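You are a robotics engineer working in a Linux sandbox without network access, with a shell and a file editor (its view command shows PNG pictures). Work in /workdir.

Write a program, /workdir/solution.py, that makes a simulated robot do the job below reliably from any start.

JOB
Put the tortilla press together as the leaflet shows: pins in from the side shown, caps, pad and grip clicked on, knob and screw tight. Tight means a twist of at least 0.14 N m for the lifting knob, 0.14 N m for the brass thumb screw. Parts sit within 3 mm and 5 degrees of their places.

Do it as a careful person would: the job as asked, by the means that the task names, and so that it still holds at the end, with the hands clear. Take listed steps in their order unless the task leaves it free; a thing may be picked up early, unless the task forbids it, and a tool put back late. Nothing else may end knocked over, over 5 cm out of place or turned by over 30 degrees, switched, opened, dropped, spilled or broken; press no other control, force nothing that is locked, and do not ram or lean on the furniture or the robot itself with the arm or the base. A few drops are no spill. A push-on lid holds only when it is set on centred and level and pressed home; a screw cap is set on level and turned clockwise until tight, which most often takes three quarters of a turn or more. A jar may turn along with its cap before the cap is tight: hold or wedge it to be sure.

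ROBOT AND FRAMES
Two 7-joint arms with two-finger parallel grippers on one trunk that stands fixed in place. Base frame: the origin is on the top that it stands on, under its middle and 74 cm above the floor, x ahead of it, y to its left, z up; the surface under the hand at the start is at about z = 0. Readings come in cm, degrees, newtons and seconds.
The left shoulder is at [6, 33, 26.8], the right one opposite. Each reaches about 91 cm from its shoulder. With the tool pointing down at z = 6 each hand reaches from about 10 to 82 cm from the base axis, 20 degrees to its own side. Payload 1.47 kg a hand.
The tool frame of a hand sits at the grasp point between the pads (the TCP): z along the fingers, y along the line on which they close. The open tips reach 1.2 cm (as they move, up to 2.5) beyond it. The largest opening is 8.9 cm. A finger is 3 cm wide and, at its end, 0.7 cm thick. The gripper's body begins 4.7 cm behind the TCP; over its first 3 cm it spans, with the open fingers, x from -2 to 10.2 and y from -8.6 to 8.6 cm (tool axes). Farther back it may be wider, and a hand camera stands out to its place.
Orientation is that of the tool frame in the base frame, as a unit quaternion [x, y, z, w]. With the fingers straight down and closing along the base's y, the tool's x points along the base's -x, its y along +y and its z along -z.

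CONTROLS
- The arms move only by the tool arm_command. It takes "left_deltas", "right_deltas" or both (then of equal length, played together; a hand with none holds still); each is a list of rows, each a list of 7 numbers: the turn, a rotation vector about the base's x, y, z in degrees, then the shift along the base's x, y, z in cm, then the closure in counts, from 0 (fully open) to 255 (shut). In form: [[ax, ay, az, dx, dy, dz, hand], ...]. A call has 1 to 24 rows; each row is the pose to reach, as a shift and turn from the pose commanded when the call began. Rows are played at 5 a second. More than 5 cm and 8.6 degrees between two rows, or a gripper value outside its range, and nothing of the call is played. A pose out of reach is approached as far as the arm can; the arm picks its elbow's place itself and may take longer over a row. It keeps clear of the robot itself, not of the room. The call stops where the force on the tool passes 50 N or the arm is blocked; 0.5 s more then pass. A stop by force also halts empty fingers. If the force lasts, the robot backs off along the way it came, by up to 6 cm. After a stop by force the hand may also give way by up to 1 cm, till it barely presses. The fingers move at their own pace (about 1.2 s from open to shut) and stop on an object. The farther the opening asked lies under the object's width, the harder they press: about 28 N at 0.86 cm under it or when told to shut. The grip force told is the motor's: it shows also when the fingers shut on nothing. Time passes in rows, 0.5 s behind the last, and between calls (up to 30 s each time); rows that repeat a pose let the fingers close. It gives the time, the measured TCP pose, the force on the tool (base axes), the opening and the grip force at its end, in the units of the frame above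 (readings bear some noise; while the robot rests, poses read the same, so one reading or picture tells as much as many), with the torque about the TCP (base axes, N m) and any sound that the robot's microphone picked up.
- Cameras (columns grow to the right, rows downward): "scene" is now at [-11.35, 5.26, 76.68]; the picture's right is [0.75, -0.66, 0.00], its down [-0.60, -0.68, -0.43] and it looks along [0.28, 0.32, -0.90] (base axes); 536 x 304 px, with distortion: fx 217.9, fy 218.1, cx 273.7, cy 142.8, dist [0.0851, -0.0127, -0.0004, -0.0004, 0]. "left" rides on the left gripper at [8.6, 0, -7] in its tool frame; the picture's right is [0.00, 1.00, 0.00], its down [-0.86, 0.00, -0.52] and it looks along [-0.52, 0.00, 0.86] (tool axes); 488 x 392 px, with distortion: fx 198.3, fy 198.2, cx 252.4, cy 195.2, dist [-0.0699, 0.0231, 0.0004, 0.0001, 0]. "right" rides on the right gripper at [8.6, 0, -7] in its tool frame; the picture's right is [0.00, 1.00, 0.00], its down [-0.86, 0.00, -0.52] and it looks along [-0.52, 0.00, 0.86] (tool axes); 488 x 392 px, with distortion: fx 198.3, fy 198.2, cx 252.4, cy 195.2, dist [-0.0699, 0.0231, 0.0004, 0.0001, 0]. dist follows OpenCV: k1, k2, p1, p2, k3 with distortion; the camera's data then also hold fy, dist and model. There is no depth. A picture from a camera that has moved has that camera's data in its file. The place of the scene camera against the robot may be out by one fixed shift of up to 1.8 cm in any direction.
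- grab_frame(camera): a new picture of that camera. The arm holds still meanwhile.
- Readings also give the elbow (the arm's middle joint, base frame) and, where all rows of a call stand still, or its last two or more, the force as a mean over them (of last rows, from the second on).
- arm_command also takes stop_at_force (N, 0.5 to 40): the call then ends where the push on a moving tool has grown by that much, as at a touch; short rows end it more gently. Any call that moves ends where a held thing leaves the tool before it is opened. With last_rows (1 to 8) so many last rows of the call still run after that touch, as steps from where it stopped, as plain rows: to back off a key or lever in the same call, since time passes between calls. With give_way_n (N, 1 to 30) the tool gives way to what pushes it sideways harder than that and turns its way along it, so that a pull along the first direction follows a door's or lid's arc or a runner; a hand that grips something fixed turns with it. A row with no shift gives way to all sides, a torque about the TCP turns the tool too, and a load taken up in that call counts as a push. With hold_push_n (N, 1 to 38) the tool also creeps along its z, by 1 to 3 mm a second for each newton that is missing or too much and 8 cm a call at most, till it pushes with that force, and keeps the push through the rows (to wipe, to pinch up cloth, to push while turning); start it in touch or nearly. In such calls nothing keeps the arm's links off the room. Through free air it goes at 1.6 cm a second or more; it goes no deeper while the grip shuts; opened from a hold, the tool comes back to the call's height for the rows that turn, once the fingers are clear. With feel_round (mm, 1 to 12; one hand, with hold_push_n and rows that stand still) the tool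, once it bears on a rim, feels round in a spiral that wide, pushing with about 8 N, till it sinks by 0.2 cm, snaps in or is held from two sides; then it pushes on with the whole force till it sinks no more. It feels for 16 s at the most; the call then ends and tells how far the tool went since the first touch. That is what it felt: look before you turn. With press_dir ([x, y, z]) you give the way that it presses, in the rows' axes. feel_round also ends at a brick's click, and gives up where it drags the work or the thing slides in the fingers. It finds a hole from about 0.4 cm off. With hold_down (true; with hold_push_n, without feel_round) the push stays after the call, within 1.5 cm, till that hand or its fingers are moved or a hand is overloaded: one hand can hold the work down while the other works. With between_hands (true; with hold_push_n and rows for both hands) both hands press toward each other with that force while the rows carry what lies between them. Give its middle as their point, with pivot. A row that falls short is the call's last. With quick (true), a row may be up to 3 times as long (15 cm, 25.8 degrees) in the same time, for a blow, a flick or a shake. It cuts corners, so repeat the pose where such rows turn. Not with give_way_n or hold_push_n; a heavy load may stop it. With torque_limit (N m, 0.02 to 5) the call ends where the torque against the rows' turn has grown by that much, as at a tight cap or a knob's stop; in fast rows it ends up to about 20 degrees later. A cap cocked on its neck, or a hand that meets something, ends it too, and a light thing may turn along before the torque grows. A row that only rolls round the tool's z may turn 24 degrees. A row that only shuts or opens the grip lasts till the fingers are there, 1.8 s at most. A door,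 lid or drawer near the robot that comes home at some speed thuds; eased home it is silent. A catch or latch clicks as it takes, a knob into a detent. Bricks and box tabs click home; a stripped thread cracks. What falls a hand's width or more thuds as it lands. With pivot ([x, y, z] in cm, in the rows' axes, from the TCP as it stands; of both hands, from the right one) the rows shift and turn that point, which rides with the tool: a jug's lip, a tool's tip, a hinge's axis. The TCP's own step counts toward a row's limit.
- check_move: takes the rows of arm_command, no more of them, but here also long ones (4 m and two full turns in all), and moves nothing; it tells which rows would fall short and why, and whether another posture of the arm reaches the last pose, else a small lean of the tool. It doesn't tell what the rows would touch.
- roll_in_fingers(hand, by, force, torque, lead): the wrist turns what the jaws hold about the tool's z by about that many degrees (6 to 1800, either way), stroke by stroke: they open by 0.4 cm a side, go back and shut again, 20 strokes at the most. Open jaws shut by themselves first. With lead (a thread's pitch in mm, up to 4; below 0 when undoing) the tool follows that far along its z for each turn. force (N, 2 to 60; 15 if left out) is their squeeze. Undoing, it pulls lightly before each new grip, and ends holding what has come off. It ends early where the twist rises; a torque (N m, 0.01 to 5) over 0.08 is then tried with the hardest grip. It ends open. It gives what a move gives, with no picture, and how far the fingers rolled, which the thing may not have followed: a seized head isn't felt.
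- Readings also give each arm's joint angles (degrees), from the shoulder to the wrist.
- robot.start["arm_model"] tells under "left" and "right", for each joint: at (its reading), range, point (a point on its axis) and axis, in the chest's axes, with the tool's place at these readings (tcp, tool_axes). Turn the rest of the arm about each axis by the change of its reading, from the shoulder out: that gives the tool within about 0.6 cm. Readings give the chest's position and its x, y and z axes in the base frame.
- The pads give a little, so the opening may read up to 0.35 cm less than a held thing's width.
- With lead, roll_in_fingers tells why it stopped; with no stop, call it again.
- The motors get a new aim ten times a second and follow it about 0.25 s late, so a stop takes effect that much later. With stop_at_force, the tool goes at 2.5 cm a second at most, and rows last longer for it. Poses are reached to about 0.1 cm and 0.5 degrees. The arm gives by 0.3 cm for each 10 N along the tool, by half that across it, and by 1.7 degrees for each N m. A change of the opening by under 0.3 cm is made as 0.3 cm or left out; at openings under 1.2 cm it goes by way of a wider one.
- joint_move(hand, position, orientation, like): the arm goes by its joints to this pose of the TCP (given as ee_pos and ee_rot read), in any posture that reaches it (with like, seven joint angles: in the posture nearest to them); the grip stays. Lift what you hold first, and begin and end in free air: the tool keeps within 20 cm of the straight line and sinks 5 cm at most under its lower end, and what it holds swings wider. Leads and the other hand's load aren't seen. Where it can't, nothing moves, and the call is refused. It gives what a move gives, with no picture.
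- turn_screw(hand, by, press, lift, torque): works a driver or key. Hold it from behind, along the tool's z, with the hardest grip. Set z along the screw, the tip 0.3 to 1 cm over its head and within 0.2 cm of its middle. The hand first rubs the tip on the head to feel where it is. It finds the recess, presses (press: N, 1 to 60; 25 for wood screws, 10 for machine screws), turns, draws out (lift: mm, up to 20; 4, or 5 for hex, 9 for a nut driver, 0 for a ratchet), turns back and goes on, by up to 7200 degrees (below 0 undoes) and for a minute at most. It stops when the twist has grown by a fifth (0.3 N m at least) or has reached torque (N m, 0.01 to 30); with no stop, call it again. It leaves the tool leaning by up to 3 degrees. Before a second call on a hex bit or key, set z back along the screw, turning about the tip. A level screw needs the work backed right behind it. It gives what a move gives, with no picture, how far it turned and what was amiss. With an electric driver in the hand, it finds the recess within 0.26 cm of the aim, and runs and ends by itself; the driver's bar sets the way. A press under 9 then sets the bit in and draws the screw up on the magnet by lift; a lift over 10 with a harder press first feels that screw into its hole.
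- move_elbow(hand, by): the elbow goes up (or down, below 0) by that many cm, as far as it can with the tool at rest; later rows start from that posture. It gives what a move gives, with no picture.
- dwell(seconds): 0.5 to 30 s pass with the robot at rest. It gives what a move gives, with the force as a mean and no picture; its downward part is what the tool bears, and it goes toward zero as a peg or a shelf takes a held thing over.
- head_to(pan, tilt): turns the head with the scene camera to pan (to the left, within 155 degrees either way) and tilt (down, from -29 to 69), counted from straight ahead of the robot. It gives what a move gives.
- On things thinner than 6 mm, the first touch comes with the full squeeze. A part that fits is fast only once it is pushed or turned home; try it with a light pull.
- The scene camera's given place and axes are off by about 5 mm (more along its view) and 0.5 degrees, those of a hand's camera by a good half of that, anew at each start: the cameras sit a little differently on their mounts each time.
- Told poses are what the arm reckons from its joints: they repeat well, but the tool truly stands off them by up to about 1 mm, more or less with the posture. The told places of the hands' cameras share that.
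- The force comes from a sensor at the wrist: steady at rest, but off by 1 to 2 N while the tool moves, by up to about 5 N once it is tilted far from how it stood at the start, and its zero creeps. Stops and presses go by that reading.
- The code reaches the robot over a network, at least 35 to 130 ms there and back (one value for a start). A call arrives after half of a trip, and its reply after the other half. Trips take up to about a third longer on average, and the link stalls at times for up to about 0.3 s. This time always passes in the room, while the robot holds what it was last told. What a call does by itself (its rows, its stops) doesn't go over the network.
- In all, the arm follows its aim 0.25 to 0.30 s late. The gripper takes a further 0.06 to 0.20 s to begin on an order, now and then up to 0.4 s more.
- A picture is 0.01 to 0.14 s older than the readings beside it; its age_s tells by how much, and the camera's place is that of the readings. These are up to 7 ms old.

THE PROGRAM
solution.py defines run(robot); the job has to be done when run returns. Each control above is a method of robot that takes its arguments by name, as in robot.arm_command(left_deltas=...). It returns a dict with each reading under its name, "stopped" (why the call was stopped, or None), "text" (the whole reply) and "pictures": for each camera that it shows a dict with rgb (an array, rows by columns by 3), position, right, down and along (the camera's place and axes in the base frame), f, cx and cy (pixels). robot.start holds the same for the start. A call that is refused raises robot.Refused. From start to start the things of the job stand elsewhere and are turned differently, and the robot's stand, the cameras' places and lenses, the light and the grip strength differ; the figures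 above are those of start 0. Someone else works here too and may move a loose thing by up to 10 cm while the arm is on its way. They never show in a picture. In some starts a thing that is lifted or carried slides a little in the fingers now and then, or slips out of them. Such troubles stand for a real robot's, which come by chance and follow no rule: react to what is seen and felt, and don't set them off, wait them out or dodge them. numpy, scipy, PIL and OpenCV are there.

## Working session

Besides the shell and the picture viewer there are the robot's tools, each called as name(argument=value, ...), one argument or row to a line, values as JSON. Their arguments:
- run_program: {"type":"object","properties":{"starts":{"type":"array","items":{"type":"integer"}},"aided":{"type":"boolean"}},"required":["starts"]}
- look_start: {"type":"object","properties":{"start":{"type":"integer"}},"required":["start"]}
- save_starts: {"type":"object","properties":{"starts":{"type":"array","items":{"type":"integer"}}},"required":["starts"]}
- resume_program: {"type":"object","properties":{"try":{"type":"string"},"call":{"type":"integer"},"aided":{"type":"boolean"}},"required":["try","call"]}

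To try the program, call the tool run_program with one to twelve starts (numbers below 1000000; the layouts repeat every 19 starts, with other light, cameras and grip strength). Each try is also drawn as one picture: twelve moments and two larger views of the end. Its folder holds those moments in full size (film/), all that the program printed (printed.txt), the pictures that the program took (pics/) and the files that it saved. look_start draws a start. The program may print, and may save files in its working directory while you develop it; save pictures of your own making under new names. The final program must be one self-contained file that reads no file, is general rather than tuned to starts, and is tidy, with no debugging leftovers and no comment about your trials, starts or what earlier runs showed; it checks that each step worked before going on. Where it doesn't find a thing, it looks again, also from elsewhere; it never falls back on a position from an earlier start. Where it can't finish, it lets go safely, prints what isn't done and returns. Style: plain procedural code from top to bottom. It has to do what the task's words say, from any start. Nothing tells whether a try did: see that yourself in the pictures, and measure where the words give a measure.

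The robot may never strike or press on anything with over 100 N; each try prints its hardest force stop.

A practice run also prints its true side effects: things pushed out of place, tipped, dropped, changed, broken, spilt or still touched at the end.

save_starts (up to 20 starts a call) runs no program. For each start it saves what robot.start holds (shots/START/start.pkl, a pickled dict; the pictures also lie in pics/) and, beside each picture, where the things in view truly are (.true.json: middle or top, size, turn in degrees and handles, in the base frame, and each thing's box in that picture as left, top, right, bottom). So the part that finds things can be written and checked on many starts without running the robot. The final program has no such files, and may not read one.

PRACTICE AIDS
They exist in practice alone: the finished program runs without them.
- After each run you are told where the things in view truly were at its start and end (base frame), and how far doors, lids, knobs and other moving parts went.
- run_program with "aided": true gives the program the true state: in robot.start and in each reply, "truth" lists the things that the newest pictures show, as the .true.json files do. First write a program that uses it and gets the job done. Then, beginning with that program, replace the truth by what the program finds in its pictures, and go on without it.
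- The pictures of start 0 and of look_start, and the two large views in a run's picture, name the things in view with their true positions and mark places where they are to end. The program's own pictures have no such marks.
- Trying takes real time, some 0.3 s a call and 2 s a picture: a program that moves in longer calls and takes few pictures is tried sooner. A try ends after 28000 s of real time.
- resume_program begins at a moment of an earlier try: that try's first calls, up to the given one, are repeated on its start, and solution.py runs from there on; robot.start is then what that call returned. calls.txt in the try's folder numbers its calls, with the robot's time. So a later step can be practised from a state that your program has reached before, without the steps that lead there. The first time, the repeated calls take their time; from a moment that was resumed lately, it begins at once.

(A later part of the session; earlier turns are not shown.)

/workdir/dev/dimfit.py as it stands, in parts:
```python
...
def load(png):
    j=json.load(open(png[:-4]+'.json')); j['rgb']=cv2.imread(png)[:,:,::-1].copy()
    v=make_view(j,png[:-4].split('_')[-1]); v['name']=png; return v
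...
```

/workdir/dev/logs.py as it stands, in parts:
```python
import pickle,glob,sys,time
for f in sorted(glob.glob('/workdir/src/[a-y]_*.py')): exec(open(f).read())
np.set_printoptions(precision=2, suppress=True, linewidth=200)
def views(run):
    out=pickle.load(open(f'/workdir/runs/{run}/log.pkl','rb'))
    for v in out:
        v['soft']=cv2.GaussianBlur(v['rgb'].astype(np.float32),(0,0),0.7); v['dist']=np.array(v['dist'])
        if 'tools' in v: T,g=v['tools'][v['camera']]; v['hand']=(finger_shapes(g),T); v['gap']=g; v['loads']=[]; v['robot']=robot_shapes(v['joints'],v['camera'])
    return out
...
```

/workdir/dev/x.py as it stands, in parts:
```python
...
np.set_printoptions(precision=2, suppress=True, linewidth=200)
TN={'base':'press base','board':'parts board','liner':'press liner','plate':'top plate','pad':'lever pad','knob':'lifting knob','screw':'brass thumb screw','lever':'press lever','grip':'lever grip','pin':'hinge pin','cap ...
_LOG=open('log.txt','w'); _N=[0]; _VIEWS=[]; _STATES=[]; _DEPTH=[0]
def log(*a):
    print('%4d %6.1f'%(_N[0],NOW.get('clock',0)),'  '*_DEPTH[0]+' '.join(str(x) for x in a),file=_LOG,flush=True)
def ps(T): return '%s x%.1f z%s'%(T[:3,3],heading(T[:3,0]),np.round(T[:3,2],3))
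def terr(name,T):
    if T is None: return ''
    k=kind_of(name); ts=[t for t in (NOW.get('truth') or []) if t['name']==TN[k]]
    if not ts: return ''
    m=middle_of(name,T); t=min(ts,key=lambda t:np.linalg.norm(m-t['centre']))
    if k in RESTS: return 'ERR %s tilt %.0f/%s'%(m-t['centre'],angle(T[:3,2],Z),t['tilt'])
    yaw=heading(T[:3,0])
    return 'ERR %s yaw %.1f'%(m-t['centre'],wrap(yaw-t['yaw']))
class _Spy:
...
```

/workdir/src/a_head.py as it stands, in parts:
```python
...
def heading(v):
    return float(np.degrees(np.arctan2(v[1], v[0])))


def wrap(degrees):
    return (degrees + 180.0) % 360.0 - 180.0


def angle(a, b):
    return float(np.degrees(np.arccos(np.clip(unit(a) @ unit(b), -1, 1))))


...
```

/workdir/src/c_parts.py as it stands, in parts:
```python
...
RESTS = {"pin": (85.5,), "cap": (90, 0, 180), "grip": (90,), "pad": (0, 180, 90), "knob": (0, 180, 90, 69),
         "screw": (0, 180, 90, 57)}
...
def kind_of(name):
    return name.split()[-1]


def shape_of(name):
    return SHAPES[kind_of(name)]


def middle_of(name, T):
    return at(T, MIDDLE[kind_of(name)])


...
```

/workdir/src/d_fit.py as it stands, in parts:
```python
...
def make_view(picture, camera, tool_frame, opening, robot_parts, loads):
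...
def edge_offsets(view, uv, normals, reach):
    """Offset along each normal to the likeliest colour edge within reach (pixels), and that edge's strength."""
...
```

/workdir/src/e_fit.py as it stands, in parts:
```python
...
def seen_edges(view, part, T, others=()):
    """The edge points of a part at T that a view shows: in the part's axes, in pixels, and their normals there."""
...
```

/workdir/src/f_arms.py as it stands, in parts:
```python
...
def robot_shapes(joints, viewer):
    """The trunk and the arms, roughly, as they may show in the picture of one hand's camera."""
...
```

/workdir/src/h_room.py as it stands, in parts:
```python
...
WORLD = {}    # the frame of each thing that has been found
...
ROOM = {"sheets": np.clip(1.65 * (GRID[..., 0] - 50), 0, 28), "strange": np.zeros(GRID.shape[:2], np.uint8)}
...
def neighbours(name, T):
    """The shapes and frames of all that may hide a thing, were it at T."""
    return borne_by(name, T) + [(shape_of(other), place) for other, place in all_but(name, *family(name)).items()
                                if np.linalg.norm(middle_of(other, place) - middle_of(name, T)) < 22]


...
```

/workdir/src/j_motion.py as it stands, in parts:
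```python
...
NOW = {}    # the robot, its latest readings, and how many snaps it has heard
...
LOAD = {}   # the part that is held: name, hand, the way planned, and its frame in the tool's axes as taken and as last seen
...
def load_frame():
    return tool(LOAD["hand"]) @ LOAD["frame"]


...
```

```bash
cd /workdir; cut -c1-230 runs/026_start1/log.txt | head -170
```

```text
   0    0.0 == work_on liner
   0    0.0   find base
   3   10.3     travelled right [ 30.   -14.09  34.  ] x9.9 z[ 0.25  0.05 -0.97] q[ 19. -48.  16. 140.   7.  73.  21.]
   4   10.3     look right [ 30.   -14.09  34.  ] x9.9 z[ 0.25  0.05 -0.97]
   5   12.0     travelled right [18.95 -4.92 33.98] x10.2 z[ 0.26  0.04 -0.96] q[ 25. -51.  32. 135.  15.  79.  38.]
   7   13.4     look right [19.01 -5.01 33.99] x10.2 z[ 0.26  0.04 -0.96]
   9   14.5     . joint r [19.03, -5.04, 34.02] F [ 0.1  0.  -0.1] gap 4.99   t=16.2
  10   18.3     travelled right [29.98 12.03 33.97] x10.2 z[ 0.26  0.05 -0.97] q[ 64.  -1.   3. 103. -13.  71.  61.]
  12   19.7     look right [29.97 12.02 33.98] x10.2 z[ 0.26  0.05 -0.97]
  12   19.7     mount [-0.18  0.09  0.02] share 0.80
  15   25.0     . joint l [14.05, 72.06, 35.96] F [-0.1  0.1  0.2] gap 8.9   t=26.7
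  16   29.4     travelled left [26.97 77.94 34.02] x10.3 z[ 0.25  0.04 -0.97] q[-67.  -3.  -3. 105.  13.  72. -64.]
  17   29.4     look left [26.97 77.94 34.02] x10.3 z[ 0.25  0.04 -0.97]
  18   31.5     travelled left [29.99 56.95 33.93] x9.9 z[ 0.25  0.04 -0.97] q[-63. -38.   8. 134.  16.  73. -50.]
  20   32.9     look left [29.97 56.97 34.06] x9.9 z[ 0.25  0.04 -0.97]
  21   35.1     travelled left [30.03 35.02 33.89] x10.2 z[ 0.26  0.05 -0.96] q[-50. -70.  22. 145.  28.  89. -27.]
  23   36.5     look left [30.03 35.03 33.9 ] x10.2 z[ 0.26  0.05 -0.96]
  23   36.5     mount [-0.14  0.17  0.3 ] share 0.81
  23   36.5     search base mark 2.11 [30.26 26.75 -0.02] x-85.9 z[-0.  0.  1.] ERR [0.05 0.05 0.22] yaw -0.9 cpu 3.3
  23   36.5     search board mark 2.55 [29.68  3.31 -0.09] x-93.5 z[ 0. -0.  1.]  cpu 2.1
  23   36.5     search liner mark 2.02 [40.41 50.85 -0.03] x-91.9 z[-0. -0.  1.] ERR [ 0.06 -0.04 -0.03] yaw 0.1 cpu 2.9
  23   36.5     search plate mark 1.85 [19.63 46.01  0.09] x9.0 z[-0. -0.  1.] ERR [-0.   -0.01 -0.02] yaw -0.0 cpu 5.9
  23   36.5     search pad mark 1.94 [47.49 18.88  0.  ] x9.0 z[ 0. -0.  1.] ERR [-0.01 -0.12  0.  ] tilt 0/0 cpu 1.1
  23   36.5     search knob mark 1.38 [48.22 -0.83  0.01] x-11.6 z[-0.  0.  1.] ERR [ 0.02 -0.03 -0.04] tilt 0/0 cpu 2.5
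  23   36.5     search screw mark 2.02 [28.34 -4.49  0.72] x0.0 z[0. 0. 1.] ERR [ 0.04  0.01 -0.07] tilt 0/0 cpu 2.3
  23   36.5 == work_on liner
  23   36.5   make_room 
  23   36.5     roomier [35.26 26.75  0.  ] x-85.9 z[0. 0. 1.] from [30.26 26.75 -0.02] x-85.9 z[-0.  0.  1.]
  24   59.5     travelled left [39.57 27.37 11.75] x4.0 z[ 0.26  0.02 -0.97] q[-50. -52.  68. 160.  65.  48. -29.]
  26   61.1     look left [39.56 27.38 11.74] x4.0 z[ 0.26  0.02 -0.97]
  26   61.1     loose base mark 1.66 [30.15 26.67  0.  ] x-84.9 z[0. 0. 1.] ERR [-0.04 -0.02  0.24] yaw 0.1
  28   63.0     look left [39.31 27.55  6.29] x4.7 z[ 0.26  0.02 -0.97]
  28   63.0     loose base mark 1.65 [30.17 26.68  0.02] x-84.8 z[0. 0. 1.] ERR [-0.03 -0.01  0.26] yaw 0.2
  31   67.3     push left 0.04 lim 6 at [39.48 27.54  3.72]
  32   67.3     . arm_c l [39.5, 27.47, 3.74] F [-3.6  1.4  6.3] gap 5.79   t=69.3
  32   69.3     closed on base gap 5.79 at [39.5  27.47  3.74] x4.9 z[ 0.26  0.02 -0.97]
  33   69.3     . arm_c l [44.17, 27.43, 3.46] F [-3.3  0.3 -2.5] gap 5.79   t=72.3
  36   75.2     look left [44.54 27.4  13.74] x4.5 z[ 0.26  0.02 -0.97]
  36   75.2     refit base True share 0.52 col 0.65 [34.94 26.73  0.01] x-85.6 z[0. 0. 1.] ERR [0.64 0.13 0.25] yaw 0.4
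  36   75.2 == work_on liner
  36   75.2   fetch liner
  36   75.2     way_to_seat left cost 0.3 start-tool [40.1  41.56  2.96] x-1.9 z[ 0.  0. -1.] goal-tool [35.66 17.46  5.21] x4.4 z[-0. -0. -1.]
  38   76.7     . joint l [44.63, 27.42, 17.98] F [-0.2 -0.1  0. ] gap 7.68   t=78.5
  39   80.3     travelled left [40.04 41.59 10.94] x-1.9 z[-0.01  0.   -1.  ] q[  1. -12. -16. 151.  -5.  41. -12.]
  41   81.9     look left [40.05 41.58 10.94] x-1.9 z[-0.  0. -1.]
  41   81.9     loose liner mark 1.86 [40.29 50.95  0.05] x-91.7 z[ 0.   -0.01  1.  ] ERR [-0.05  0.06  0.04] yaw 0.3
  43   83.3     look left [40.01 41.68  5.53] x-1.9 z[-0.01  0.   -1.  ]
  43   83.3     loose liner mark 1.82 [40.27 50.95  0.05] x-91.6 z[-0. -0.  1.] ERR [-0.07  0.06  0.05] yaw 0.4
  47   88.3     push left 0.07 lim 6 at [39.99 41.68  3.09]
  51   92.8     closed on liner gap 1.41 at [40.   41.68  3.05] x-1.4 z[ 0.01 -0.   -1.  ]
  52   94.2     push left 0.02 lim 10 at [40.01 41.66  4.56]
  52   94.2 == work_on liner
  52   94.2   deliver liner
  54   97.7     travelled left [35.64 17.41  9.91] x4.1 z[ 0.    0.01 -1.  ] q[ 18. -13.  10. 154.   3.  39.  30.]
  55   97.7     look left [35.64 17.41  9.91] x4.1 z[ 0.    0.01 -1.  ]
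  55   97.7     load share 0.80 n1 moved [ 0.1  -0.01  0.03] turned [ 0.2 -0.8  0.1] ERR [0.01 0.03 0.03] yaw -0.0
  55   97.7     refit base False share 0.36 col 0.45 [34.94 26.73  0.01] x-85.6 z[0. 0. 1.] ERR [0.64 0.13 0.25] yaw 0.4
  55   97.7     LOSE base has been moved marks 0
  55   97.7 PRINT liner: the base has been moved
  55   97.7 == work_on liner
  55   97.7   find base
  56   99.6     travelled left [40.58 26.75 20.31] x0.1 z[-0.17  0.   -0.99] q[ 11. -13.  -2. 134.   1.  69.   9.]
  57   99.6     look left [40.58 26.75 20.31] x0.1 z[-0.17  0.   -0.99]
  58  102.1     travelled left [37.74 21.86 20.37] x-60.0 z[-0.1   0.15 -0.98] q[ 22. -17.   1. 138.  -6.  68. -34.]
  59  102.1     look left [37.74 21.86 20.37] x-60.0 z[-0.1   0.15 -0.98]
  60  106.8     travelled left [37.79 31.58 20.27] x59.9 z[-0.09 -0.14 -0.99] q[ -0. -24.  -2. 144.   8.  66.  54.]
  61  106.8     look left [37.79 31.58 20.27] x59.9 z[-0.09 -0.14 -0.99]
  61  106.8     search base mark 1.74 [34.19 26.75  0.07] x-86.6 z[-0. -0.  1.] ERR [-0.12  0.15  0.31] yaw -0.6 cpu 3.3
  61  106.8 == work_on liner
  61  106.8   deliver liner
  62  112.7     travelled left [34.48 17.5  10.06] x3.9 z[ 0.02 -0.01 -1.  ] q[ 18. -17.  11. 158.   5.  38.  29.]
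  63  112.7     look left [34.48 17.5  10.06] x3.9 z[ 0.02 -0.01 -1.  ]
  63  112.7     load share 0.81 n1 moved [0.08 0.01 0.06] turned [ 0.2 -1.   0.1] ERR [-0.09 -0.03  0.04] yaw -0.2
  63  112.7     refit base True share 0.86 col 0.70 [34.23 26.65  0.  ] x-85.8 z[-0.  0.  1.] ERR [-0.07  0.05  0.24] yaw 0.2
  64  115.3     push left 0.04 lim 6 at [34.77 17.35  6.5 ]
  65  115.3     look left [34.77 17.35  6.5 ] x4.0 z[ 0.02 -0.01 -1.  ]
  65  115.3     load share 0.79 n1 moved [ 0.05 -0.02 -0.05] turned [-0.1 -0.2  0.1] ERR [-0.05  0.05  0.08] yaw -0.1
  65  115.3     refit base True share 0.80 col 0.64 [34.23 26.65  0.02] x-85.8 z[0. 0. 1.] ERR [-0.07  0.06  0.26] yaw 0.2
  69  121.0     push left 0.12 lim 3 at [34.82 17.31  5.28]
  71  123.4     let go
  71  123.4 == work_on liner
  73  125.5   travelled left [34.9  17.38 10.26] x4.2 z[-0. -0. -1.] q[ 18. -15.  11. 156.   5.  40.  29.]
  75  126.5   look left [34.91 17.38 10.25] x4.2 z[-0. -0. -1.]
  75  126.5   refit base True share 0.88 col 0.51 [34.23 26.65  0.02] x-85.8 z[ 0. -0.  1.] ERR [-0.07  0.05  0.26] yaw 0.2
  75  126.5   refit liner True share 0.96 col 0.88 [34.25 26.71  2.29] x-85.9 z[0. 0. 1.] ERR [-0.04  0.03  0.09] yaw 0.1
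  75  126.5 == work_on plate
  75  126.5   fetch plate
  75  126.5     way_to_seat left cost 1.0 start-tool [19.03 49.82  3.85] x98.9 z[ 0.06 -0.34 -0.94] goal-tool [38.08 26.94  6.33] x4.2 z[-0.34 -0.03 -0.94]
  76  130.4     travelled left [19.02 49.81 11.82] x98.8 z[ 0.06 -0.33 -0.94] q[-37. -34. -28. 163.  -3.  63.  42.]
  78  131.8     look left [19.03 49.8  11.81] x98.8 z[ 0.06 -0.33 -0.94]
  78  131.8     loose plate mark 1.84 [19.87 45.9   0.24] x9.0 z[-0.01 -0.01  1.  ] ERR [ 0.22 -0.14  0.14] yaw -0.0
  80  133.2     look left [19.15 49.96  6.59] x99.2 z[ 0.06 -0.33 -0.94]
  80  133.2     loose plate mark 1.79 [19.86 45.94  0.29] x9.0 z[-0.   -0.01  1.  ] ERR [ 0.22 -0.1   0.19] yaw -0.0
  81  135.4     push left 0.04 lim 6 at [19.27 49.73  4.07]
  85  139.9     closed on plate gap 1.22 at [19.25 49.68  4.06] x98.9 z[ 0.05 -0.33 -0.94]
  86  139.9     . arm_c l [19.27, 49.72, 5.63] F [ 0.   0.  -4.7] gap 1.22   t=141.3
  86  141.3     push left 0.08 lim 10 at [19.27 49.72  5.63]
  86  141.3 == work_on plate
  86  141.3   deliver plate
  87  141.3     . arm_c l [19.19, 49.66, 10.07] F [-0.2 -0.1 -5.1] gap 1.22   t=142.6
  88  142.6     . arm_c l [38.13, 26.91, 12.5] F [-0.3  0.  -4.6] gap 1.22   t=146.0
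  88  146.0     travelled left [38.13 26.91 12.5 ] x4.3 z[-0.34 -0.03 -0.94] q[  9.  -3.  -2. 137.   5.  66.  10.]
  89  146.0     look left [38.13 26.91 12.5 ] x4.3 z[-0.34 -0.03 -0.94]
  89  146.0     load share 0.81 n1 moved [ 0.01 -0.03 -0.03] turned [-0.  -0.1  0.1] ERR [-0.07 -0.05  0.18] yaw 0.3
  89  146.0     refit base True share 0.77 col 0.61 [34.17 26.57  0.1 ] x-85.6 z[0. 0. 1.] ERR [-0.13 -0.03  0.34] yaw 0.4
  90  146.0     . arm_c l [37.92, 26.88, 9.0] F [-0.1  0.  -4.4] gap 1.22   t=148.4
  90  148.4     push left 0.08 lim 6 at [37.92 26.88  9.  ]
  91  148.4     look left [37.92 26.88  9.  ] x4.6 z[-0.34 -0.02 -0.94]
  91  148.4     load share 0.82 n1 moved [ 0.04 -0.02 -0.03] turned [-0.1  0.   0.2] ERR [-0.07  0.03  0.16] yaw 0.4
  91  148.4     refit base True share 0.80 col 0.62 [34.17 26.59  0.13] x-85.6 z[0. 0. 1.] ERR [-0.12 -0.01  0.37] yaw 0.4
  92  148.4     . arm_c l [37.98, 26.8, 9.07] F [-0.2  0.1 -4.9] gap 1.22   t=149.7
  93  149.7     . arm_c l [38.0, 26.95, 9.12] F [-0.4 -0.1 -4.3] gap 1.22   t=150.7
  94  150.7     . arm_c l [37.94, 26.82, 9.09] F [-0.1  0.4 -4.5] gap 1.22   t=151.7
  95  151.7     . arm_c l [38.04, 26.87, 7.69] F [-0.3  0.4 -4.4] gap 1.22   t=154.5
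  95  154.5     push left 0.07 lim 3 at [38.04 26.87  7.69]
  96  156.9     push left 0.08 lim 5 at [37.94 26.9   6.36]
  98  159.6     let go
  98  159.6 == work_on plate
  99  161.0   travelled left [37.2  26.85 11.07] x4.6 z[-0. -0. -1.] q[ 10. -18.   1. 157.   1.  42.  15.]
 101  162.1   look left [37.2  26.85 11.06] x4.6 z[-0.01 -0.   -1.  ]
 101  162.1   refit base True share 0.88 col 0.86 [34.22 26.65  0.06] x-85.8 z[0. 0. 1.] ERR [-0.08  0.05  0.3 ] yaw 0.2
 101  162.1   refit plate True share 0.89 col 0.93 [34.12 26.57  2.6 ] x-85.6 z[0. 0. 1.] ERR [-0.08 -0.01  0.08] yaw 0.4
 101  162.1 == work_on back pin
 101  162.1   fetch back pin
 101  162.1     way_to_seat left cost 1.0 start-tool [23.44  6.45  3.61] x-93.5 z[ 0.  0. -1.] goal-tool [43.44 32.14  5.26] x-85.8 z[ 0. -0. -1.]
 102  166.1     travelled left [23.38  6.39 11.56] x-93.8 z[ 0. -0. -1.] q[ 45. -20.  12. 157.   6.  43. -41.]
 104  166.9     look left [23.47  6.45 11.55] x-93.6 z[ 0. -0. -1.]
 104  166.9     refit board True share 0.91 col 0.65 [29.64  3.42 -0.05] x-93.5 z[0. 0. 1.] ERR [ 0.05  0.12 -0.05] yaw -0.5
 104  166.9     loose back pin mark 1.32 [22.87 -2.51  2.08] x16.6 z[ 0.05  1.   -0.  ] ERR [ 0.    0.13 -0.03] tilt 90/90
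 106  168.3     look left [23.26  6.59  6.2 ] x-93.2 z[ 0. -0. -1.]
 106  168.3     loose back pin mark 1.27 [22.88 -2.48  2.08] x14.4 z[ 0.06  1.   -0.  ] ERR [ 0.04  0.16 -0.03] tilt 90/90
 108  171.5     push left 0.05 lim 6 at [23.43  6.59  3.63]
 109  172.9     closed on back pin gap 1.54 at [23.43  6.6   3.63] x-93.2 z[-0. -0. -1.]
 110  174.3     push left 0.07 lim 10 at [23.38  6.65  5.14]
 110  174.3 == work_on back pin
 110  174.3   deliver back pin
 112  178.6     travelled left [42.84 39.85  8.79] x-85.5 z[ 0.  0. -1.] q[ 13.  -4. -24. 148.  -3.  36. -94.]
 113  178.6     look left [42.84 39.85  8.79] x-85.5 z[ 0.  0. -1.]
 113  178.6     load share 0.82 n1 moved [-0.01 -0.07 -0.17] turned [-0.   2.1 -0.2] ERR [0.07 0.24 0.17] tilt 92/90
 113  178.6     refit base True share 0.66 col 0.60 [34.2  26.85  0.18] x-85.9 z[ 0. -0.  1.] ERR [-0.1   0.24  0.42] yaw 0.1
 114  181.0     push left 0.05 lim 6 at [42.81 39.88  5.35]
 115  181.0     look left [42.81 39.88  5.35] x-86.3 z[-0.01  0.04 -1.  ]
 115  181.0     load share 0.67 n1 moved [-0.11 -0.03 -0.02] turned [-0.   1.2 -0. ] ERR [0.02 0.42 0.04] tilt 89/92
 115  181.0     refit base True share 0.67 col 0.45 [34.25 26.81  0.19] x-85.4 z[0. 0. 1.] ERR [-0.05  0.21  0.43] yaw 0.6
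 119  187.0     push left 0.01 lim 6 at [42.92 38.48  5.4 ]
 120  187.0     . arm_c l [43.4, 33.27, 5.29] F [ 3.2 -0.3 -3.8] gap 1.54 stopped in row 15 (left hand): the force on the tool changed by as muc  t=190.6
 121  190.6     . arm_c l [43.52, 32.37, 5.25] F [ 1.7  0.6 -2.9] gap 1.54 stopped in row 4 (left hand): the force on the tool changed by as much  t=192.5
 122  192.5     . arm_c l [43.51, 32.35, 5.29] F [ 5.5  4.1 -8.2] gap 1.54   t=193.5
 122  193.5     push left 0.28 lim 8 at [43.51 32.35  5.29]
 124  196.6     let go
 124  196.6 == work_on back pin
 125  197.7   travelled left [43.48 32.33 10.39] x-85.5 z[ 0.  0. -1.] q[ 18.  -6. -17. 147.  -3.  40. -82.]
 127  198.9   look left [43.49 32.32 10.39] x-85.6 z[ 0.  0. -1.]
 127  198.9   refit base True share 0.88 col 0.75 [34.32 26.69  0.06] x-86.6 z[ 0. -0.  1.] ERR [0.02 0.29 0.3 ] yaw 0.4
 127  198.9   refit back pin True share 0.91 col 0.28 [44.21 23.3   3.64] x90.8 z[-0.07  1.   -0.  ] ERR [0.   0.24 0.13] tilt 90/90
 127  198.9   out_of_seat back pin 0.33
 131  204.3   push left 0.04 lim 6 at [43.56 32.37  5.26]
 134  208.0   closed on back pin gap 1.57 at [43.56 32.39  5.24] x-86.8 z[ 0.01  0.   -1.  ]
 135  208.0   . arm_c l [43.62, 31.94, 5.24] F [-1.1  5.1  0.9] gap 1.54   t=209.6
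 135  209.6   push left 0.19 lim 6 at [43.62 31.94  5.24]
 137  212.4   let go
 137  212.4 == work_on back cap
 137  212.4   fetch back cap
 137  212.4     way_to_seat right cost 1.9 start-tool [22.59 -6.89  3.68] x86.5 z[-0. -0. -1.] goal-tool [44.25 21.43  5.74] x93.4 z[-0.  0. -1.]
 142  224.2     travelled right [22.65 -6.86 11.71] x86.4 z[ 0. -0. -1.] q[ 90. -25. -34. 157. -20.  46. -14.]
 144  225.2     look right [22.65 -6.84 11.72] x86.5 z[ 0.  0. -1.]
 144  225.2     refit board True share 0.88 col 0.56 [29.52  3.32 -0.05] x-93.6 z[ 0. -0.  1.] ERR [-0.08  0.01 -0.05] yaw -0.6
 144  225.2     loose back cap mark 1.93 [22.66 -4.32  1.55] x-50.1 z[-0.06 -1.   -0.  ] ERR [-0.1  -0.01 -0.06] tilt 90/90
 146  226.6     look right [22.51 -7.13  6.15] x86.5 z[-0.  0. -1.]
 146  226.6     loose back cap mark 2.00 [22.64 -4.35  1.55] x-50.8 z[-0.06 -1.   -0.  ] ERR [-0.12 -0.04 -0.05] tilt 90/90
```

```bash
cd /workdir; cut -c1-230 runs/026_start1/log.txt | sed -n 170,275p
```

```text
 146  226.6     loose back cap mark 2.00 [22.64 -4.35  1.55] x-50.8 z[-0.06 -1.   -0.  ] ERR [-0.12 -0.04 -0.05] tilt 90/90
 147  228.7     push left 0.06 lim 6 at [22.43 -7.09  3.61]
 151  233.2     closed on back cap gap 1.57 at [22.43 -7.09  3.58] x86.9 z[-0.  0. -1.]
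 152  234.6     push left 0.10 lim 10 at [22.53 -7.09  5.09]
 152  234.6 == work_on back cap
 152  234.6   deliver back cap
 154  238.7     travelled right [44.37 19.78  9.18] x93.4 z[ 0. -0. -1.] q[ 68.  46. -21.  76.  17.  62. -48.]
 155  238.7     look right [44.37 19.78  9.18] x93.4 z[ 0. -0. -1.]
 155  238.7     load share 0.83 n1 moved [-0.04 -0.03  0.06] turned [ 0.   1.9 -0.1] ERR [-0.07 -0.11 -0.11] tilt 92/90
 155  238.7     refit base True share 0.82 col 0.83 [34.16 26.35  0.05] x-86.8 z[ 0. -0.  1.] ERR [-0.14 -0.05  0.29] yaw 0.2
 156  241.1     push left 0.06 lim 6 at [44.22 19.53  5.75]
 157  241.1     look right [44.22 19.53  5.75] x92.7 z[ 0.   -0.04 -1.  ]
 157  241.1     load share 0.90 n1 moved [-0.03 -0.02  0.03] turned [ 0.   1.4 -0. ] ERR [-0.08 -0.13 -0.08] tilt 89/88
 157  241.1     refit base True share 0.87 col 0.85 [34.18 26.37  0.06] x-86.8 z[ 0. -0.  1.] ERR [-0.12 -0.03  0.3 ] yaw 0.2
 161  247.3     push left 0.06 lim 6 at [44.12 21.06  5.75]
 163  249.9     let go
 163  249.9 == work_on back cap
 164  253.2   travelled right [43.85 25.95 10.14] x3.4 z[-0.01  0.11 -0.99] q[ 74.  55. -33.  62.  33.  66.  38.]
 166  255.0   look right [43.83 25.95 10.17] x3.4 z[-0.01  0.11 -0.99]
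 166  255.0   refit base True share 0.77 col 0.45 [34.17 26.45  0.09] x-86.9 z[-0. -0.  1.] ERR [-0.13  0.05  0.33] yaw 0.1
 166  255.0   refit back pin True share 0.72 col 0.28 [43.95 22.76  3.7 ] x100.1 z[-0.04  0.99 -0.01] ERR [-0.13 -0.14  0.15] tilt 91/90
 166  255.0   out_of_seat back pin 0.03
 166  255.0   refit back cap True share 0.58 col 0.83 [43.85 23.84  3.76] x104.5 z[ 0.06 -0.99  0.01] ERR [-0.2  -0.04  0.27] tilt 90/90
 166  255.0   out_of_seat back cap 0.06
 168  260.3   push left 0.26 lim 6 at [43.8  26.16  4.88]
 169  260.3   . arm_c r [43.81, 26.57, 4.65] F [-7.9 -8.6 20.8] gap 9.02   t=262.5
 170  262.5   . arm_c r [43.85, 26.3, 5.03] F [ -7.6 -12.3  20. ] gap 8.35  ['heard: snap'] t=269.1
 172  273.1 == work_on pad
 172  273.1   fetch pad
 172  273.1     way_to_seat right cost 0.7 start-tool [47.49 18.88  2.8 ] x130.0 z[-0.  0. -1.] goal-tool [34.07 26.39  7.59] x70.0 z[ 0. -0. -1.]
 174  275.1     . joint r [43.81, 26.15, 18.04] F [-0.8  0.2  0.5] gap 8.9   t=276.6
 175  281.1     travelled right [47.5  18.92 10.76] x129.8 z[ 0.  0. -1.] q[ 38.  48.  21.  70. -17.  65. -70.]
 177  282.7     look right [47.49 18.94 10.78] x129.8 z[ 0.  0. -1.]
 177  282.7     loose pad mark 2.00 [47.4  18.92  0.  ] x11.7 z[-0.  0.  1.] ERR [-0.1  -0.08  0.  ] tilt 0/0
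 179  284.1     look right [47.4  18.85  5.33] x129.8 z[ 0.  0. -1.]
 179  284.1     loose pad mark 1.89 [47.41 18.93  0.01] x2.9 z[-0.  0.  1.] ERR [-0.09 -0.07  0.01] tilt 0/0
 181  287.5     push left 0.08 lim 6 at [47.39 18.87  2.75]
 185  291.9     closed on pad gap 2.40 at [47.38 18.9   2.85] x129.8 z[ 0.  0. -1.]
 186  293.4     push left 0.06 lim 10 at [47.4  18.9   4.29]
 186  293.4 == work_on pad
 186  293.4   deliver pad
 188  297.4     travelled right [34.06 26.37 12.71] x60.3 z[ 0. -0. -1.] q[58. 43. 10. 72. -8. 66.  8.]
 189  297.4     look right [34.06 26.37 12.71] x60.3 z[ 0. -0. -1.]
 189  297.4     load share 0.77 n1 moved [-0.05 -0.   -0.05] turned [-0.   0.2 -0. ] ERR [-0.06 -0.07  0.11] tilt 0/0
 189  297.4     refit plate True share 0.71 col 0.86 [34.21 26.37  2.49] x-86.3 z[-0.    0.01  1.  ] ERR [-0.22 -0.02 -0.04] yaw -0.3
 190  300.0     push left 0.09 lim 6 at [34.28 26.45  8.94]
 191  300.0     look right [34.28 26.45  8.94] x60.3 z[ 0. -0. -1.]
 191  300.0     load share 0.84 n1 moved [-0.05 -0.01 -0.08] turned [-0.   0.5  0. ] ERR [-0.04  0.01  0.08] tilt 1/0
 191  300.0     refit plate False share 0.26 col 0.80 [34.21 26.37  2.49] x-86.3 z[-0.    0.01  1.  ] ERR [-0.22 -0.02 -0.04] yaw -0.3
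 191  300.0     LOSE base has been moved marks 0
 191  300.0 PRINT pad: the base has been moved
 191  300.0 == work_on pad
 191  300.0   find base
 193  302.7     travelled right [33.32 25.   20.98] x60.1 z[ 0.09  0.15 -0.98] q[56. 27. 11. 87. -8. 57.  9.]
 194  302.7     look right [33.32 25.   20.98] x60.1 z[ 0.09  0.15 -0.98]
 195  305.2     travelled right [35.02 24.99 20.99] x119.8 z[-0.09  0.15 -0.98] q[ 43.  34.  24.  77.  -6.  66. -54.]
 196  305.2     look right [35.02 24.99 20.99] x119.8 z[-0.09  0.15 -0.98]
 197  309.7     travelled right [32.51 26.41 21.04] x0.3 z[ 0.17 -0.   -0.98] q[ 70.  34.  -1.  73. -10.  69.  72.]
 198  309.7     look right [32.51 26.41 21.04] x0.3 z[ 0.17 -0.   -0.98]
 198  309.7     search base mark 1.04 [34.12 25.9  -0.01] x-89.6 z[-0. -0.  1.] ERR [-0.28 -0.6   0.23] yaw -3.6 cpu 2.7
 198  309.7 PRINT pad: the base can't be found
 198  309.7 == work_on pad
 198  309.7   find base
 199  314.9     travelled right [33.36 25.01 21.06] x59.8 z[ 0.08  0.15 -0.98] q[57. 27. 10. 86. -6. 57.  8.]
 200  314.9     look right [33.36 25.01 21.06] x59.8 z[ 0.08  0.15 -0.98]
 201  317.5     travelled right [34.97 25.07 21.03] x120.1 z[-0.09  0.15 -0.98] q[ 45.  34.  23.  77.  -4.  65. -55.]
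 202  317.5     look right [34.97 25.07 21.03] x120.1 z[-0.09  0.15 -0.98]
 203  322.0     travelled right [32.51 26.4  21.  ] x-0.1 z[ 0.17 -0.   -0.98] q[71. 35. -2. 73. -8. 69. 72.]
 204  322.0     look right [32.51 26.4  21.  ] x-0.1 z[ 0.17 -0.   -0.98]
 204  322.0     search base mark 1.06 [34.13 25.9  -0.01] x-89.5 z[ 0. -0.  1.] ERR [-0.27 -0.6   0.23] yaw -3.5 cpu 2.7
 204  322.0 PRINT pad: the base can't be found
 204  322.0 == work_on pad
 204  322.0   set_down 
 207  332.3     travelled right [47.35 18.95  7.81] x-176.9 z[ 0.01 -0.   -1.  ] q[  34.   51.   28.   72.  -25.   63. -119.]
 208  332.3     look right [47.35 18.95  7.81] x-176.9 z[ 0.01 -0.   -1.  ]
 208  332.3     load share 0.64 n1 moved [ 0.   -0.01 -0.02] turned [0.  1.2 0. ] ERR [-0.04  0.03  0.09] tilt 1/0
 210  333.8     . arm_c r [47.39, 18.98, 2.9] F [-0.2  0.4  0.7] gap 2.4 stopped in row 9 (right hand): the force on the tool changed by as muc  t=336.3
 210  336.3     push left 0.08 lim 4 at [47.39 18.98  2.9 ]
 212  338.9     let go
 212  338.9     LOSE pad has been set down marks 0
 212  338.9 PRINT pad: the pad has been set down
 212  338.9 == work_on pad
 212  338.9   find base
 214  340.8     . joint r [47.32, 19.11, 18.12] F [-0.2  0.5  0. ] gap 4.29   t=342.1
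 215  346.6     travelled right [33.31 24.93 20.96] x59.9 z[ 0.08  0.15 -0.98] q[ 77.  27. -16.  87.   8.  57.   0.]
 216  346.6     look right [33.31 24.93 20.96] x59.9 z[ 0.08  0.15 -0.98]
 217  349.1     travelled right [35.06 25.03 21.07] x120.1 z[-0.09  0.15 -0.98] q[ 63.  33.  -4.  76.  12.  66. -64.]
 218  349.1     look right [35.06 25.03 21.07] x120.1 z[-0.09  0.15 -0.98]
 219  353.7     travelled right [32.44 26.43 20.97] x0.1 z[ 0.17  0.   -0.98] q[ 88.  37. -29.  74.   8.  69.  62.]
 220  353.7     look right [32.44 26.43 20.97] x0.1 z[ 0.17  0.   -0.98]
 220  353.7     search base mark 1.19 [34.17 25.9  -0.01] x-89.6 z[-0. -0.  1.] ERR [-0.23 -0.6   0.23] yaw -3.6 cpu 3.2
 222  358.0     . joint r [32.42, 26.4, 20.97] F [-0.4  0.4 -0.2] gap 4.29   t=359.4
 223  362.6     travelled right [ 35.02 -13.97  33.97] x-15.5 z[ 0.25 -0.07 -0.96] q[ 53. -34.  -9. 132. -19.  75.  65.]
 225  364.2     look right [ 35.03 -13.95  33.96] x-15.5 z[ 0.25 -0.07 -0.96]
 226  366.0     travelled right [23.98 -4.97 34.02] x-15.0 z[ 0.25 -0.07 -0.97] q[ 60. -32.   6. 129. -12.  80.  82.]
 228  367.5     look right [24.   -4.98 34.01] x-15.0 z[ 0.25 -0.07 -0.97]
 229  369.8     travelled right [34.98 11.96 34.05] x35.1 z[ 0.21  0.15 -0.96] q[ 62.  -0.  -3. 103.  -7.  64.  27.]
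 231  371.3     look right [34.97 11.95 34.03] x35.1 z[ 0.21  0.15 -0.96]
 234  376.4     . joint l [13.94, 71.98, 36.0] F [-0.3  0.   0.4] gap 2.72   t=378.1
 235  380.2     travelled left [32.05 77.97 34.01] x34.8 z[ 0.21  0.15 -0.96] q[-66.  -3.   4. 106.   8.  64. -30.]
 237  382.1     look left [32.02 77.97 34.01] x34.8 z[ 0.21  0.15 -0.96]
 238  384.2     travelled left [34.99 56.97 33.99] x35.1 z[ 0.21  0.14 -0.97] q[-59. -33.  14. 132.  12.  66. -14.]
 240  385.6     look left [34.99 56.98 33.98] x35.1 z[ 0.21  0.14 -0.97]
 241  387.8     travelled left [34.97 35.02 33.99] x35.1 z[ 0.21  0.15 -0.97] q[-47. -59.  29. 140.  23.  80.   7.]
 243  389.2     look left [34.98 35.04 34.  ] x35.1 z[ 0.21  0.15 -0.97]
 243  389.2     search base mark 1.33 [34.31 26.46  0.02] x-86.8 z[-0. -0.  1.] ERR [-0.09 -0.04  0.26] yaw -0.8 cpu 3.2
```

```bash
cd /workdir; cat > dev/rl.py <<'E'
"""Offline access to the views of a logged run: R=Run('026_start1'); v=R.view(191) restores the state and gives the view."""
import pickle,glob,sys,time,copy,os
for f in sorted(glob.glob('/workdir/src/[a-y]_*.py')): exec(open(f).read())
np.set_printoptions(precision=2, suppress=True, linewidth=200)
TN={'base':'press base','board':'parts board','liner':'press liner','plate':'top plate','pad':'lever pad','knob':'lifting knob','screw':'brass thumb screw','lever':'press lever','grip':'lever grip','pin':'hinge pin','cap':'pin cap'}
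def ps(T): return '%s x%.1f z%s'%(T[:3,3],heading(T[:3,0]),np.round(T[:3,2],3))
def terr(name,T):
    if T is None: return ''
    k=kind_of(name); ts=[t for t in (NOW.get('truth') or []) if t['name']==TN[k]]
    if not ts: return ''
    m=middle_of(name,T); t=min(ts,key=lambda t:np.linalg.norm(m-t['centre']))
    if k in RESTS: return 'ERR %s tilt %.0f/%s'%(m-t['centre'],angle(T[:3,2],Z),t['tilt'])
    return 'ERR %s yaw %.1f'%(m-t['centre'],wrap(heading(T[:3,0])-t['yaw']))
def restore(st):
    st=copy.deepcopy(st)
    for k,v in st.items():
        g=globals()[k]
        if isinstance(g,list): g[:]=v
        else: g.clear(); g.update(v)
class Run:
    def __init__(s,name):
        s.dir='/workdir/runs/'+name; d=pickle.load(open(s.dir+'/log.pkl','rb'))
        s.views={v['call']:v for v in d['views']}; s.states=d['states']
        s.room={k:(v.astype(np.float32) if v.dtype.kind=='f' else v) for k,v in d['ROOM'].items()}; ROOM.update(s.room)
    def state(s,call):
        ROOM.update(s.room); restore([st for st in s.states if st[0]<=call][-1][2])
    def view(s,call,state=True):
        m=s.views[call]; st=m['state']
        if state: ROOM.update(s.room); restore(st)
        f=glob.glob('%s/pics/%03d_%s.*g'%(s.dir,call+1,m['camera']))
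        rgb=cv2.imread(f[0])[:,:,::-1].copy()
        L=st['LOAD']; loads=[(shape_of(L['name']),m['tool']@L['frame'])] if L else []
        pic=dict(rgb=rgb,position=m['told'][:3,3],right=m['told'][:3,0],down=m['told'][:3,1],along=m['told'][:3,2],f=m['focal'][0],fy=m['focal'][1],cx=m['centre'][0],cy=m['centre'][1],dist=m['dist'])
        return make_view(pic,m['camera'],m['tool'],m['gap'],robot_shapes(m['joints'],m['camera']),loads)
def overlay(v,things,sc=2,held=()):
    """things: names in WORLD or (name,T)"""
    im=cv2.resize(v['rgb'][:,:,::-1],None,fx=sc,fy=sc,interpolation=cv2.INTER_CUBIC)
    for th in things:
        n,T=(th,WORLD[th]) if isinstance(th,str) else th
        isload=LOAD and LOAD['name']==n
        p,uv,nr=seen_edges(v,shape_of(n),T,[] if isload else (neighbours(n,T) if n in WORLD else [])+v['loads'])
        if len(p)<2: continue
        off,st=edge_offsets(v,uv,nr,1.5); ok=(abs(off)<1.1)&(st>4)
        for u,o in zip(uv,ok): cv2.circle(im,tuple(int(round(x*16)) for x in (u+.5)*sc-.5),12,(0,255,0) if o else (255,0,255),-1,cv2.LINE_AA,4)
    return im
def grid(ims,cols,out):
    H=max(i.shape[0] for i in ims);W=max(i.shape[1] for i in ims)
    ims=[cv2.copyMakeBorder(i,0,H-i.shape[0],0,W-i.shape[1],0) for i in ims]
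    while len(ims)%cols: ims.append(ims[0]*0)
    cv2.imwrite(out,np.vstack([np.hstack(ims[i:i+cols]) for i in range(0,len(ims),cols)]))
E
cat > dev/ov.py <<'E'
"""ov.py out cols scale run:call:name,name ..."""
exec(open('/workdir/dev/rl.py').read())
ims=[]
for a in sys.argv[4:]:
    r,c,n=a.split(':'); R=Run(r); v=R.view(int(c))
    th=[x for x in n.split(',') if x in WORLD]+([(LOAD['name'],load_frame())] if LOAD and 'L' in n.split(',') else [])
    ims.append(overlay(v,th,float(sys.argv[3])))
grid(ims,int(sys.argv[2]),'/workdir/v/'+sys.argv[1]+'.png')
E
python3 dev/ov.py a 2 1.6 026_start1:189:plate,base 026_start1:191:plate,base 026_start1:194:base,plate 026_start1:198:base,plate
```

```text
Traceback (most recent call last):
  File "/workdir/dev/ov.py", line 5, in <module>
    r,c,n=a.split(':'); R=Run(r); v=R.view(int(c))
                                    ~~~~~~^^^^^^^^
  File "<string>", line 31, in view
IndexError: list index out of range
```

View /workdir/v/a.png

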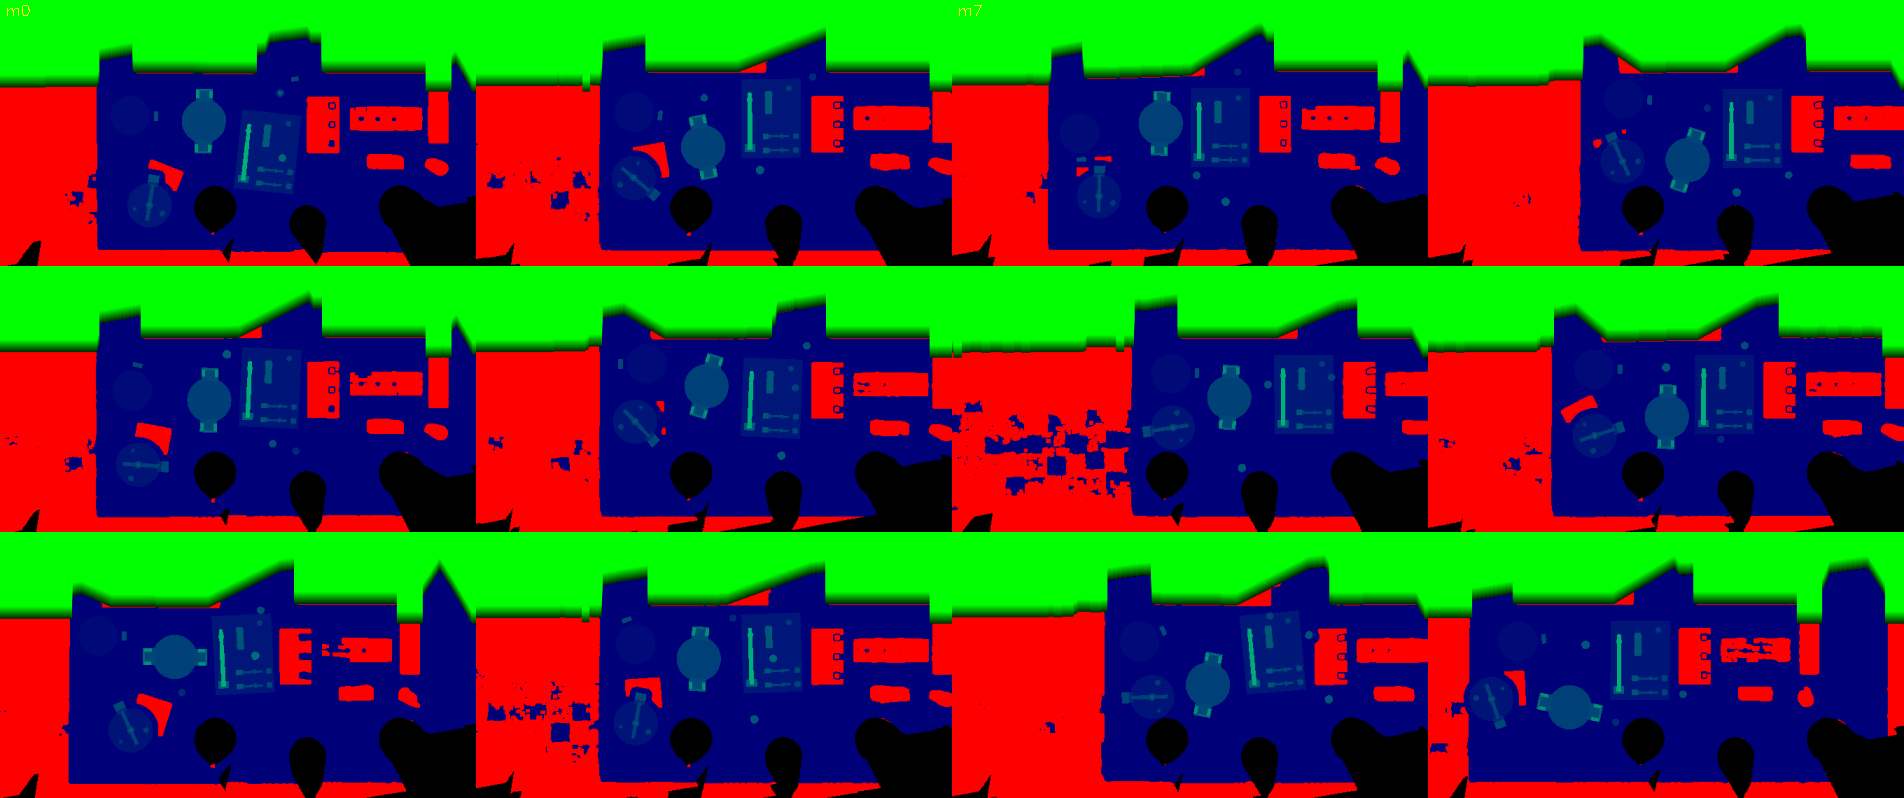

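```bash
cd /workdir; ls runs/026_start1/pics | grep png | tr '\n' ' ' | cut -c1-900; echo; grep -n grab runs/026_start1/calls.txt | head -12 | tr '\n' ';'; ls runs/026_start1
```

```text
000_left.png 000_right.png 000_scene.png 005_right.png 008_right.png 015_right.png 021_left.png 025_left.png 028_left.png 033_left.png 035_left.png 045_left.png 051_left.png 053_left.png 068_left.png 070_left.png 073_left.png 075_left.png 078_left.png 080_left.png 091_left.png 095_left.png 097_left.png 108_left.png 110_left.png 121_left.png 125_left.png 127_left.png 135_left.png 137_left.png 151_left.png 170_right.png 172_right.png 182_right.png 184_right.png 194_right.png 207_right.png 209_right.png 220_right.png 222_right.png 225_right.png 227_right.png 230_right.png 232_right.png 234_right.png 236_right.png 241_right.png 249_right.png 252_right.png 254_right.png 259_right.png 262_right.png 266_right.png 272_left.png 275_left.png 279_left.png 284_left.png 286_left.png 293_left.png 295_left.png 297_left.png 299_left.png 301_left.png 303_left.png 306_left.png 309_left.png 316_left.png 31

4:4 10.3 s grab_frame;7:7 13.5 s grab_frame;12:12 19.8 s grab_frame;17:17 29.4 s grab_frame;20:20 33.0 s grab_frame;23:23 36.6 s grab_frame;26:26 61.2 s grab_frame;28:28 63.0 s grab_frame;36:36 75.3 s grab_frame;41:41 82.0 s grab_frame;43:43 83.4 s grab_frame;55:55 97.8 s grab_frame;calls.txt
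film
film.png
log.pkl
log.txt
pics
printed.txt
solution.py
```

```bash
cd /workdir; python3 - <<'E'
s=open('dev/rl.py').read()
s=s.replace("s.views={v['call']:v for v in d['views']};","s.views={v['call']:v for v in d['views']}; s.files=dict(zip(s.views,sorted((f for f in glob.glob(s.dir+'/pics/*.png') if not os.path.basename(f).startswith('000')),key=lambda f:int(os.path.basename(f).split('_')[0]))));")
s=s.replace("""        f=glob.glob('%s/pics/%03d_%s.*g'%(s.dir,call+1,m['camera']))
        rgb=cv2.imread(f[0])""","""        rgb=cv2.imread(s.files[call])""")
open('dev/rl.py','w').write(s)
E
python3 dev/ov.py a 2 1.6 026_start1:189:plate,base 026_start1:191:plate,base 026_start1:194:base,plate 026_start1:198:base,plate
```

```text
(no output)
```

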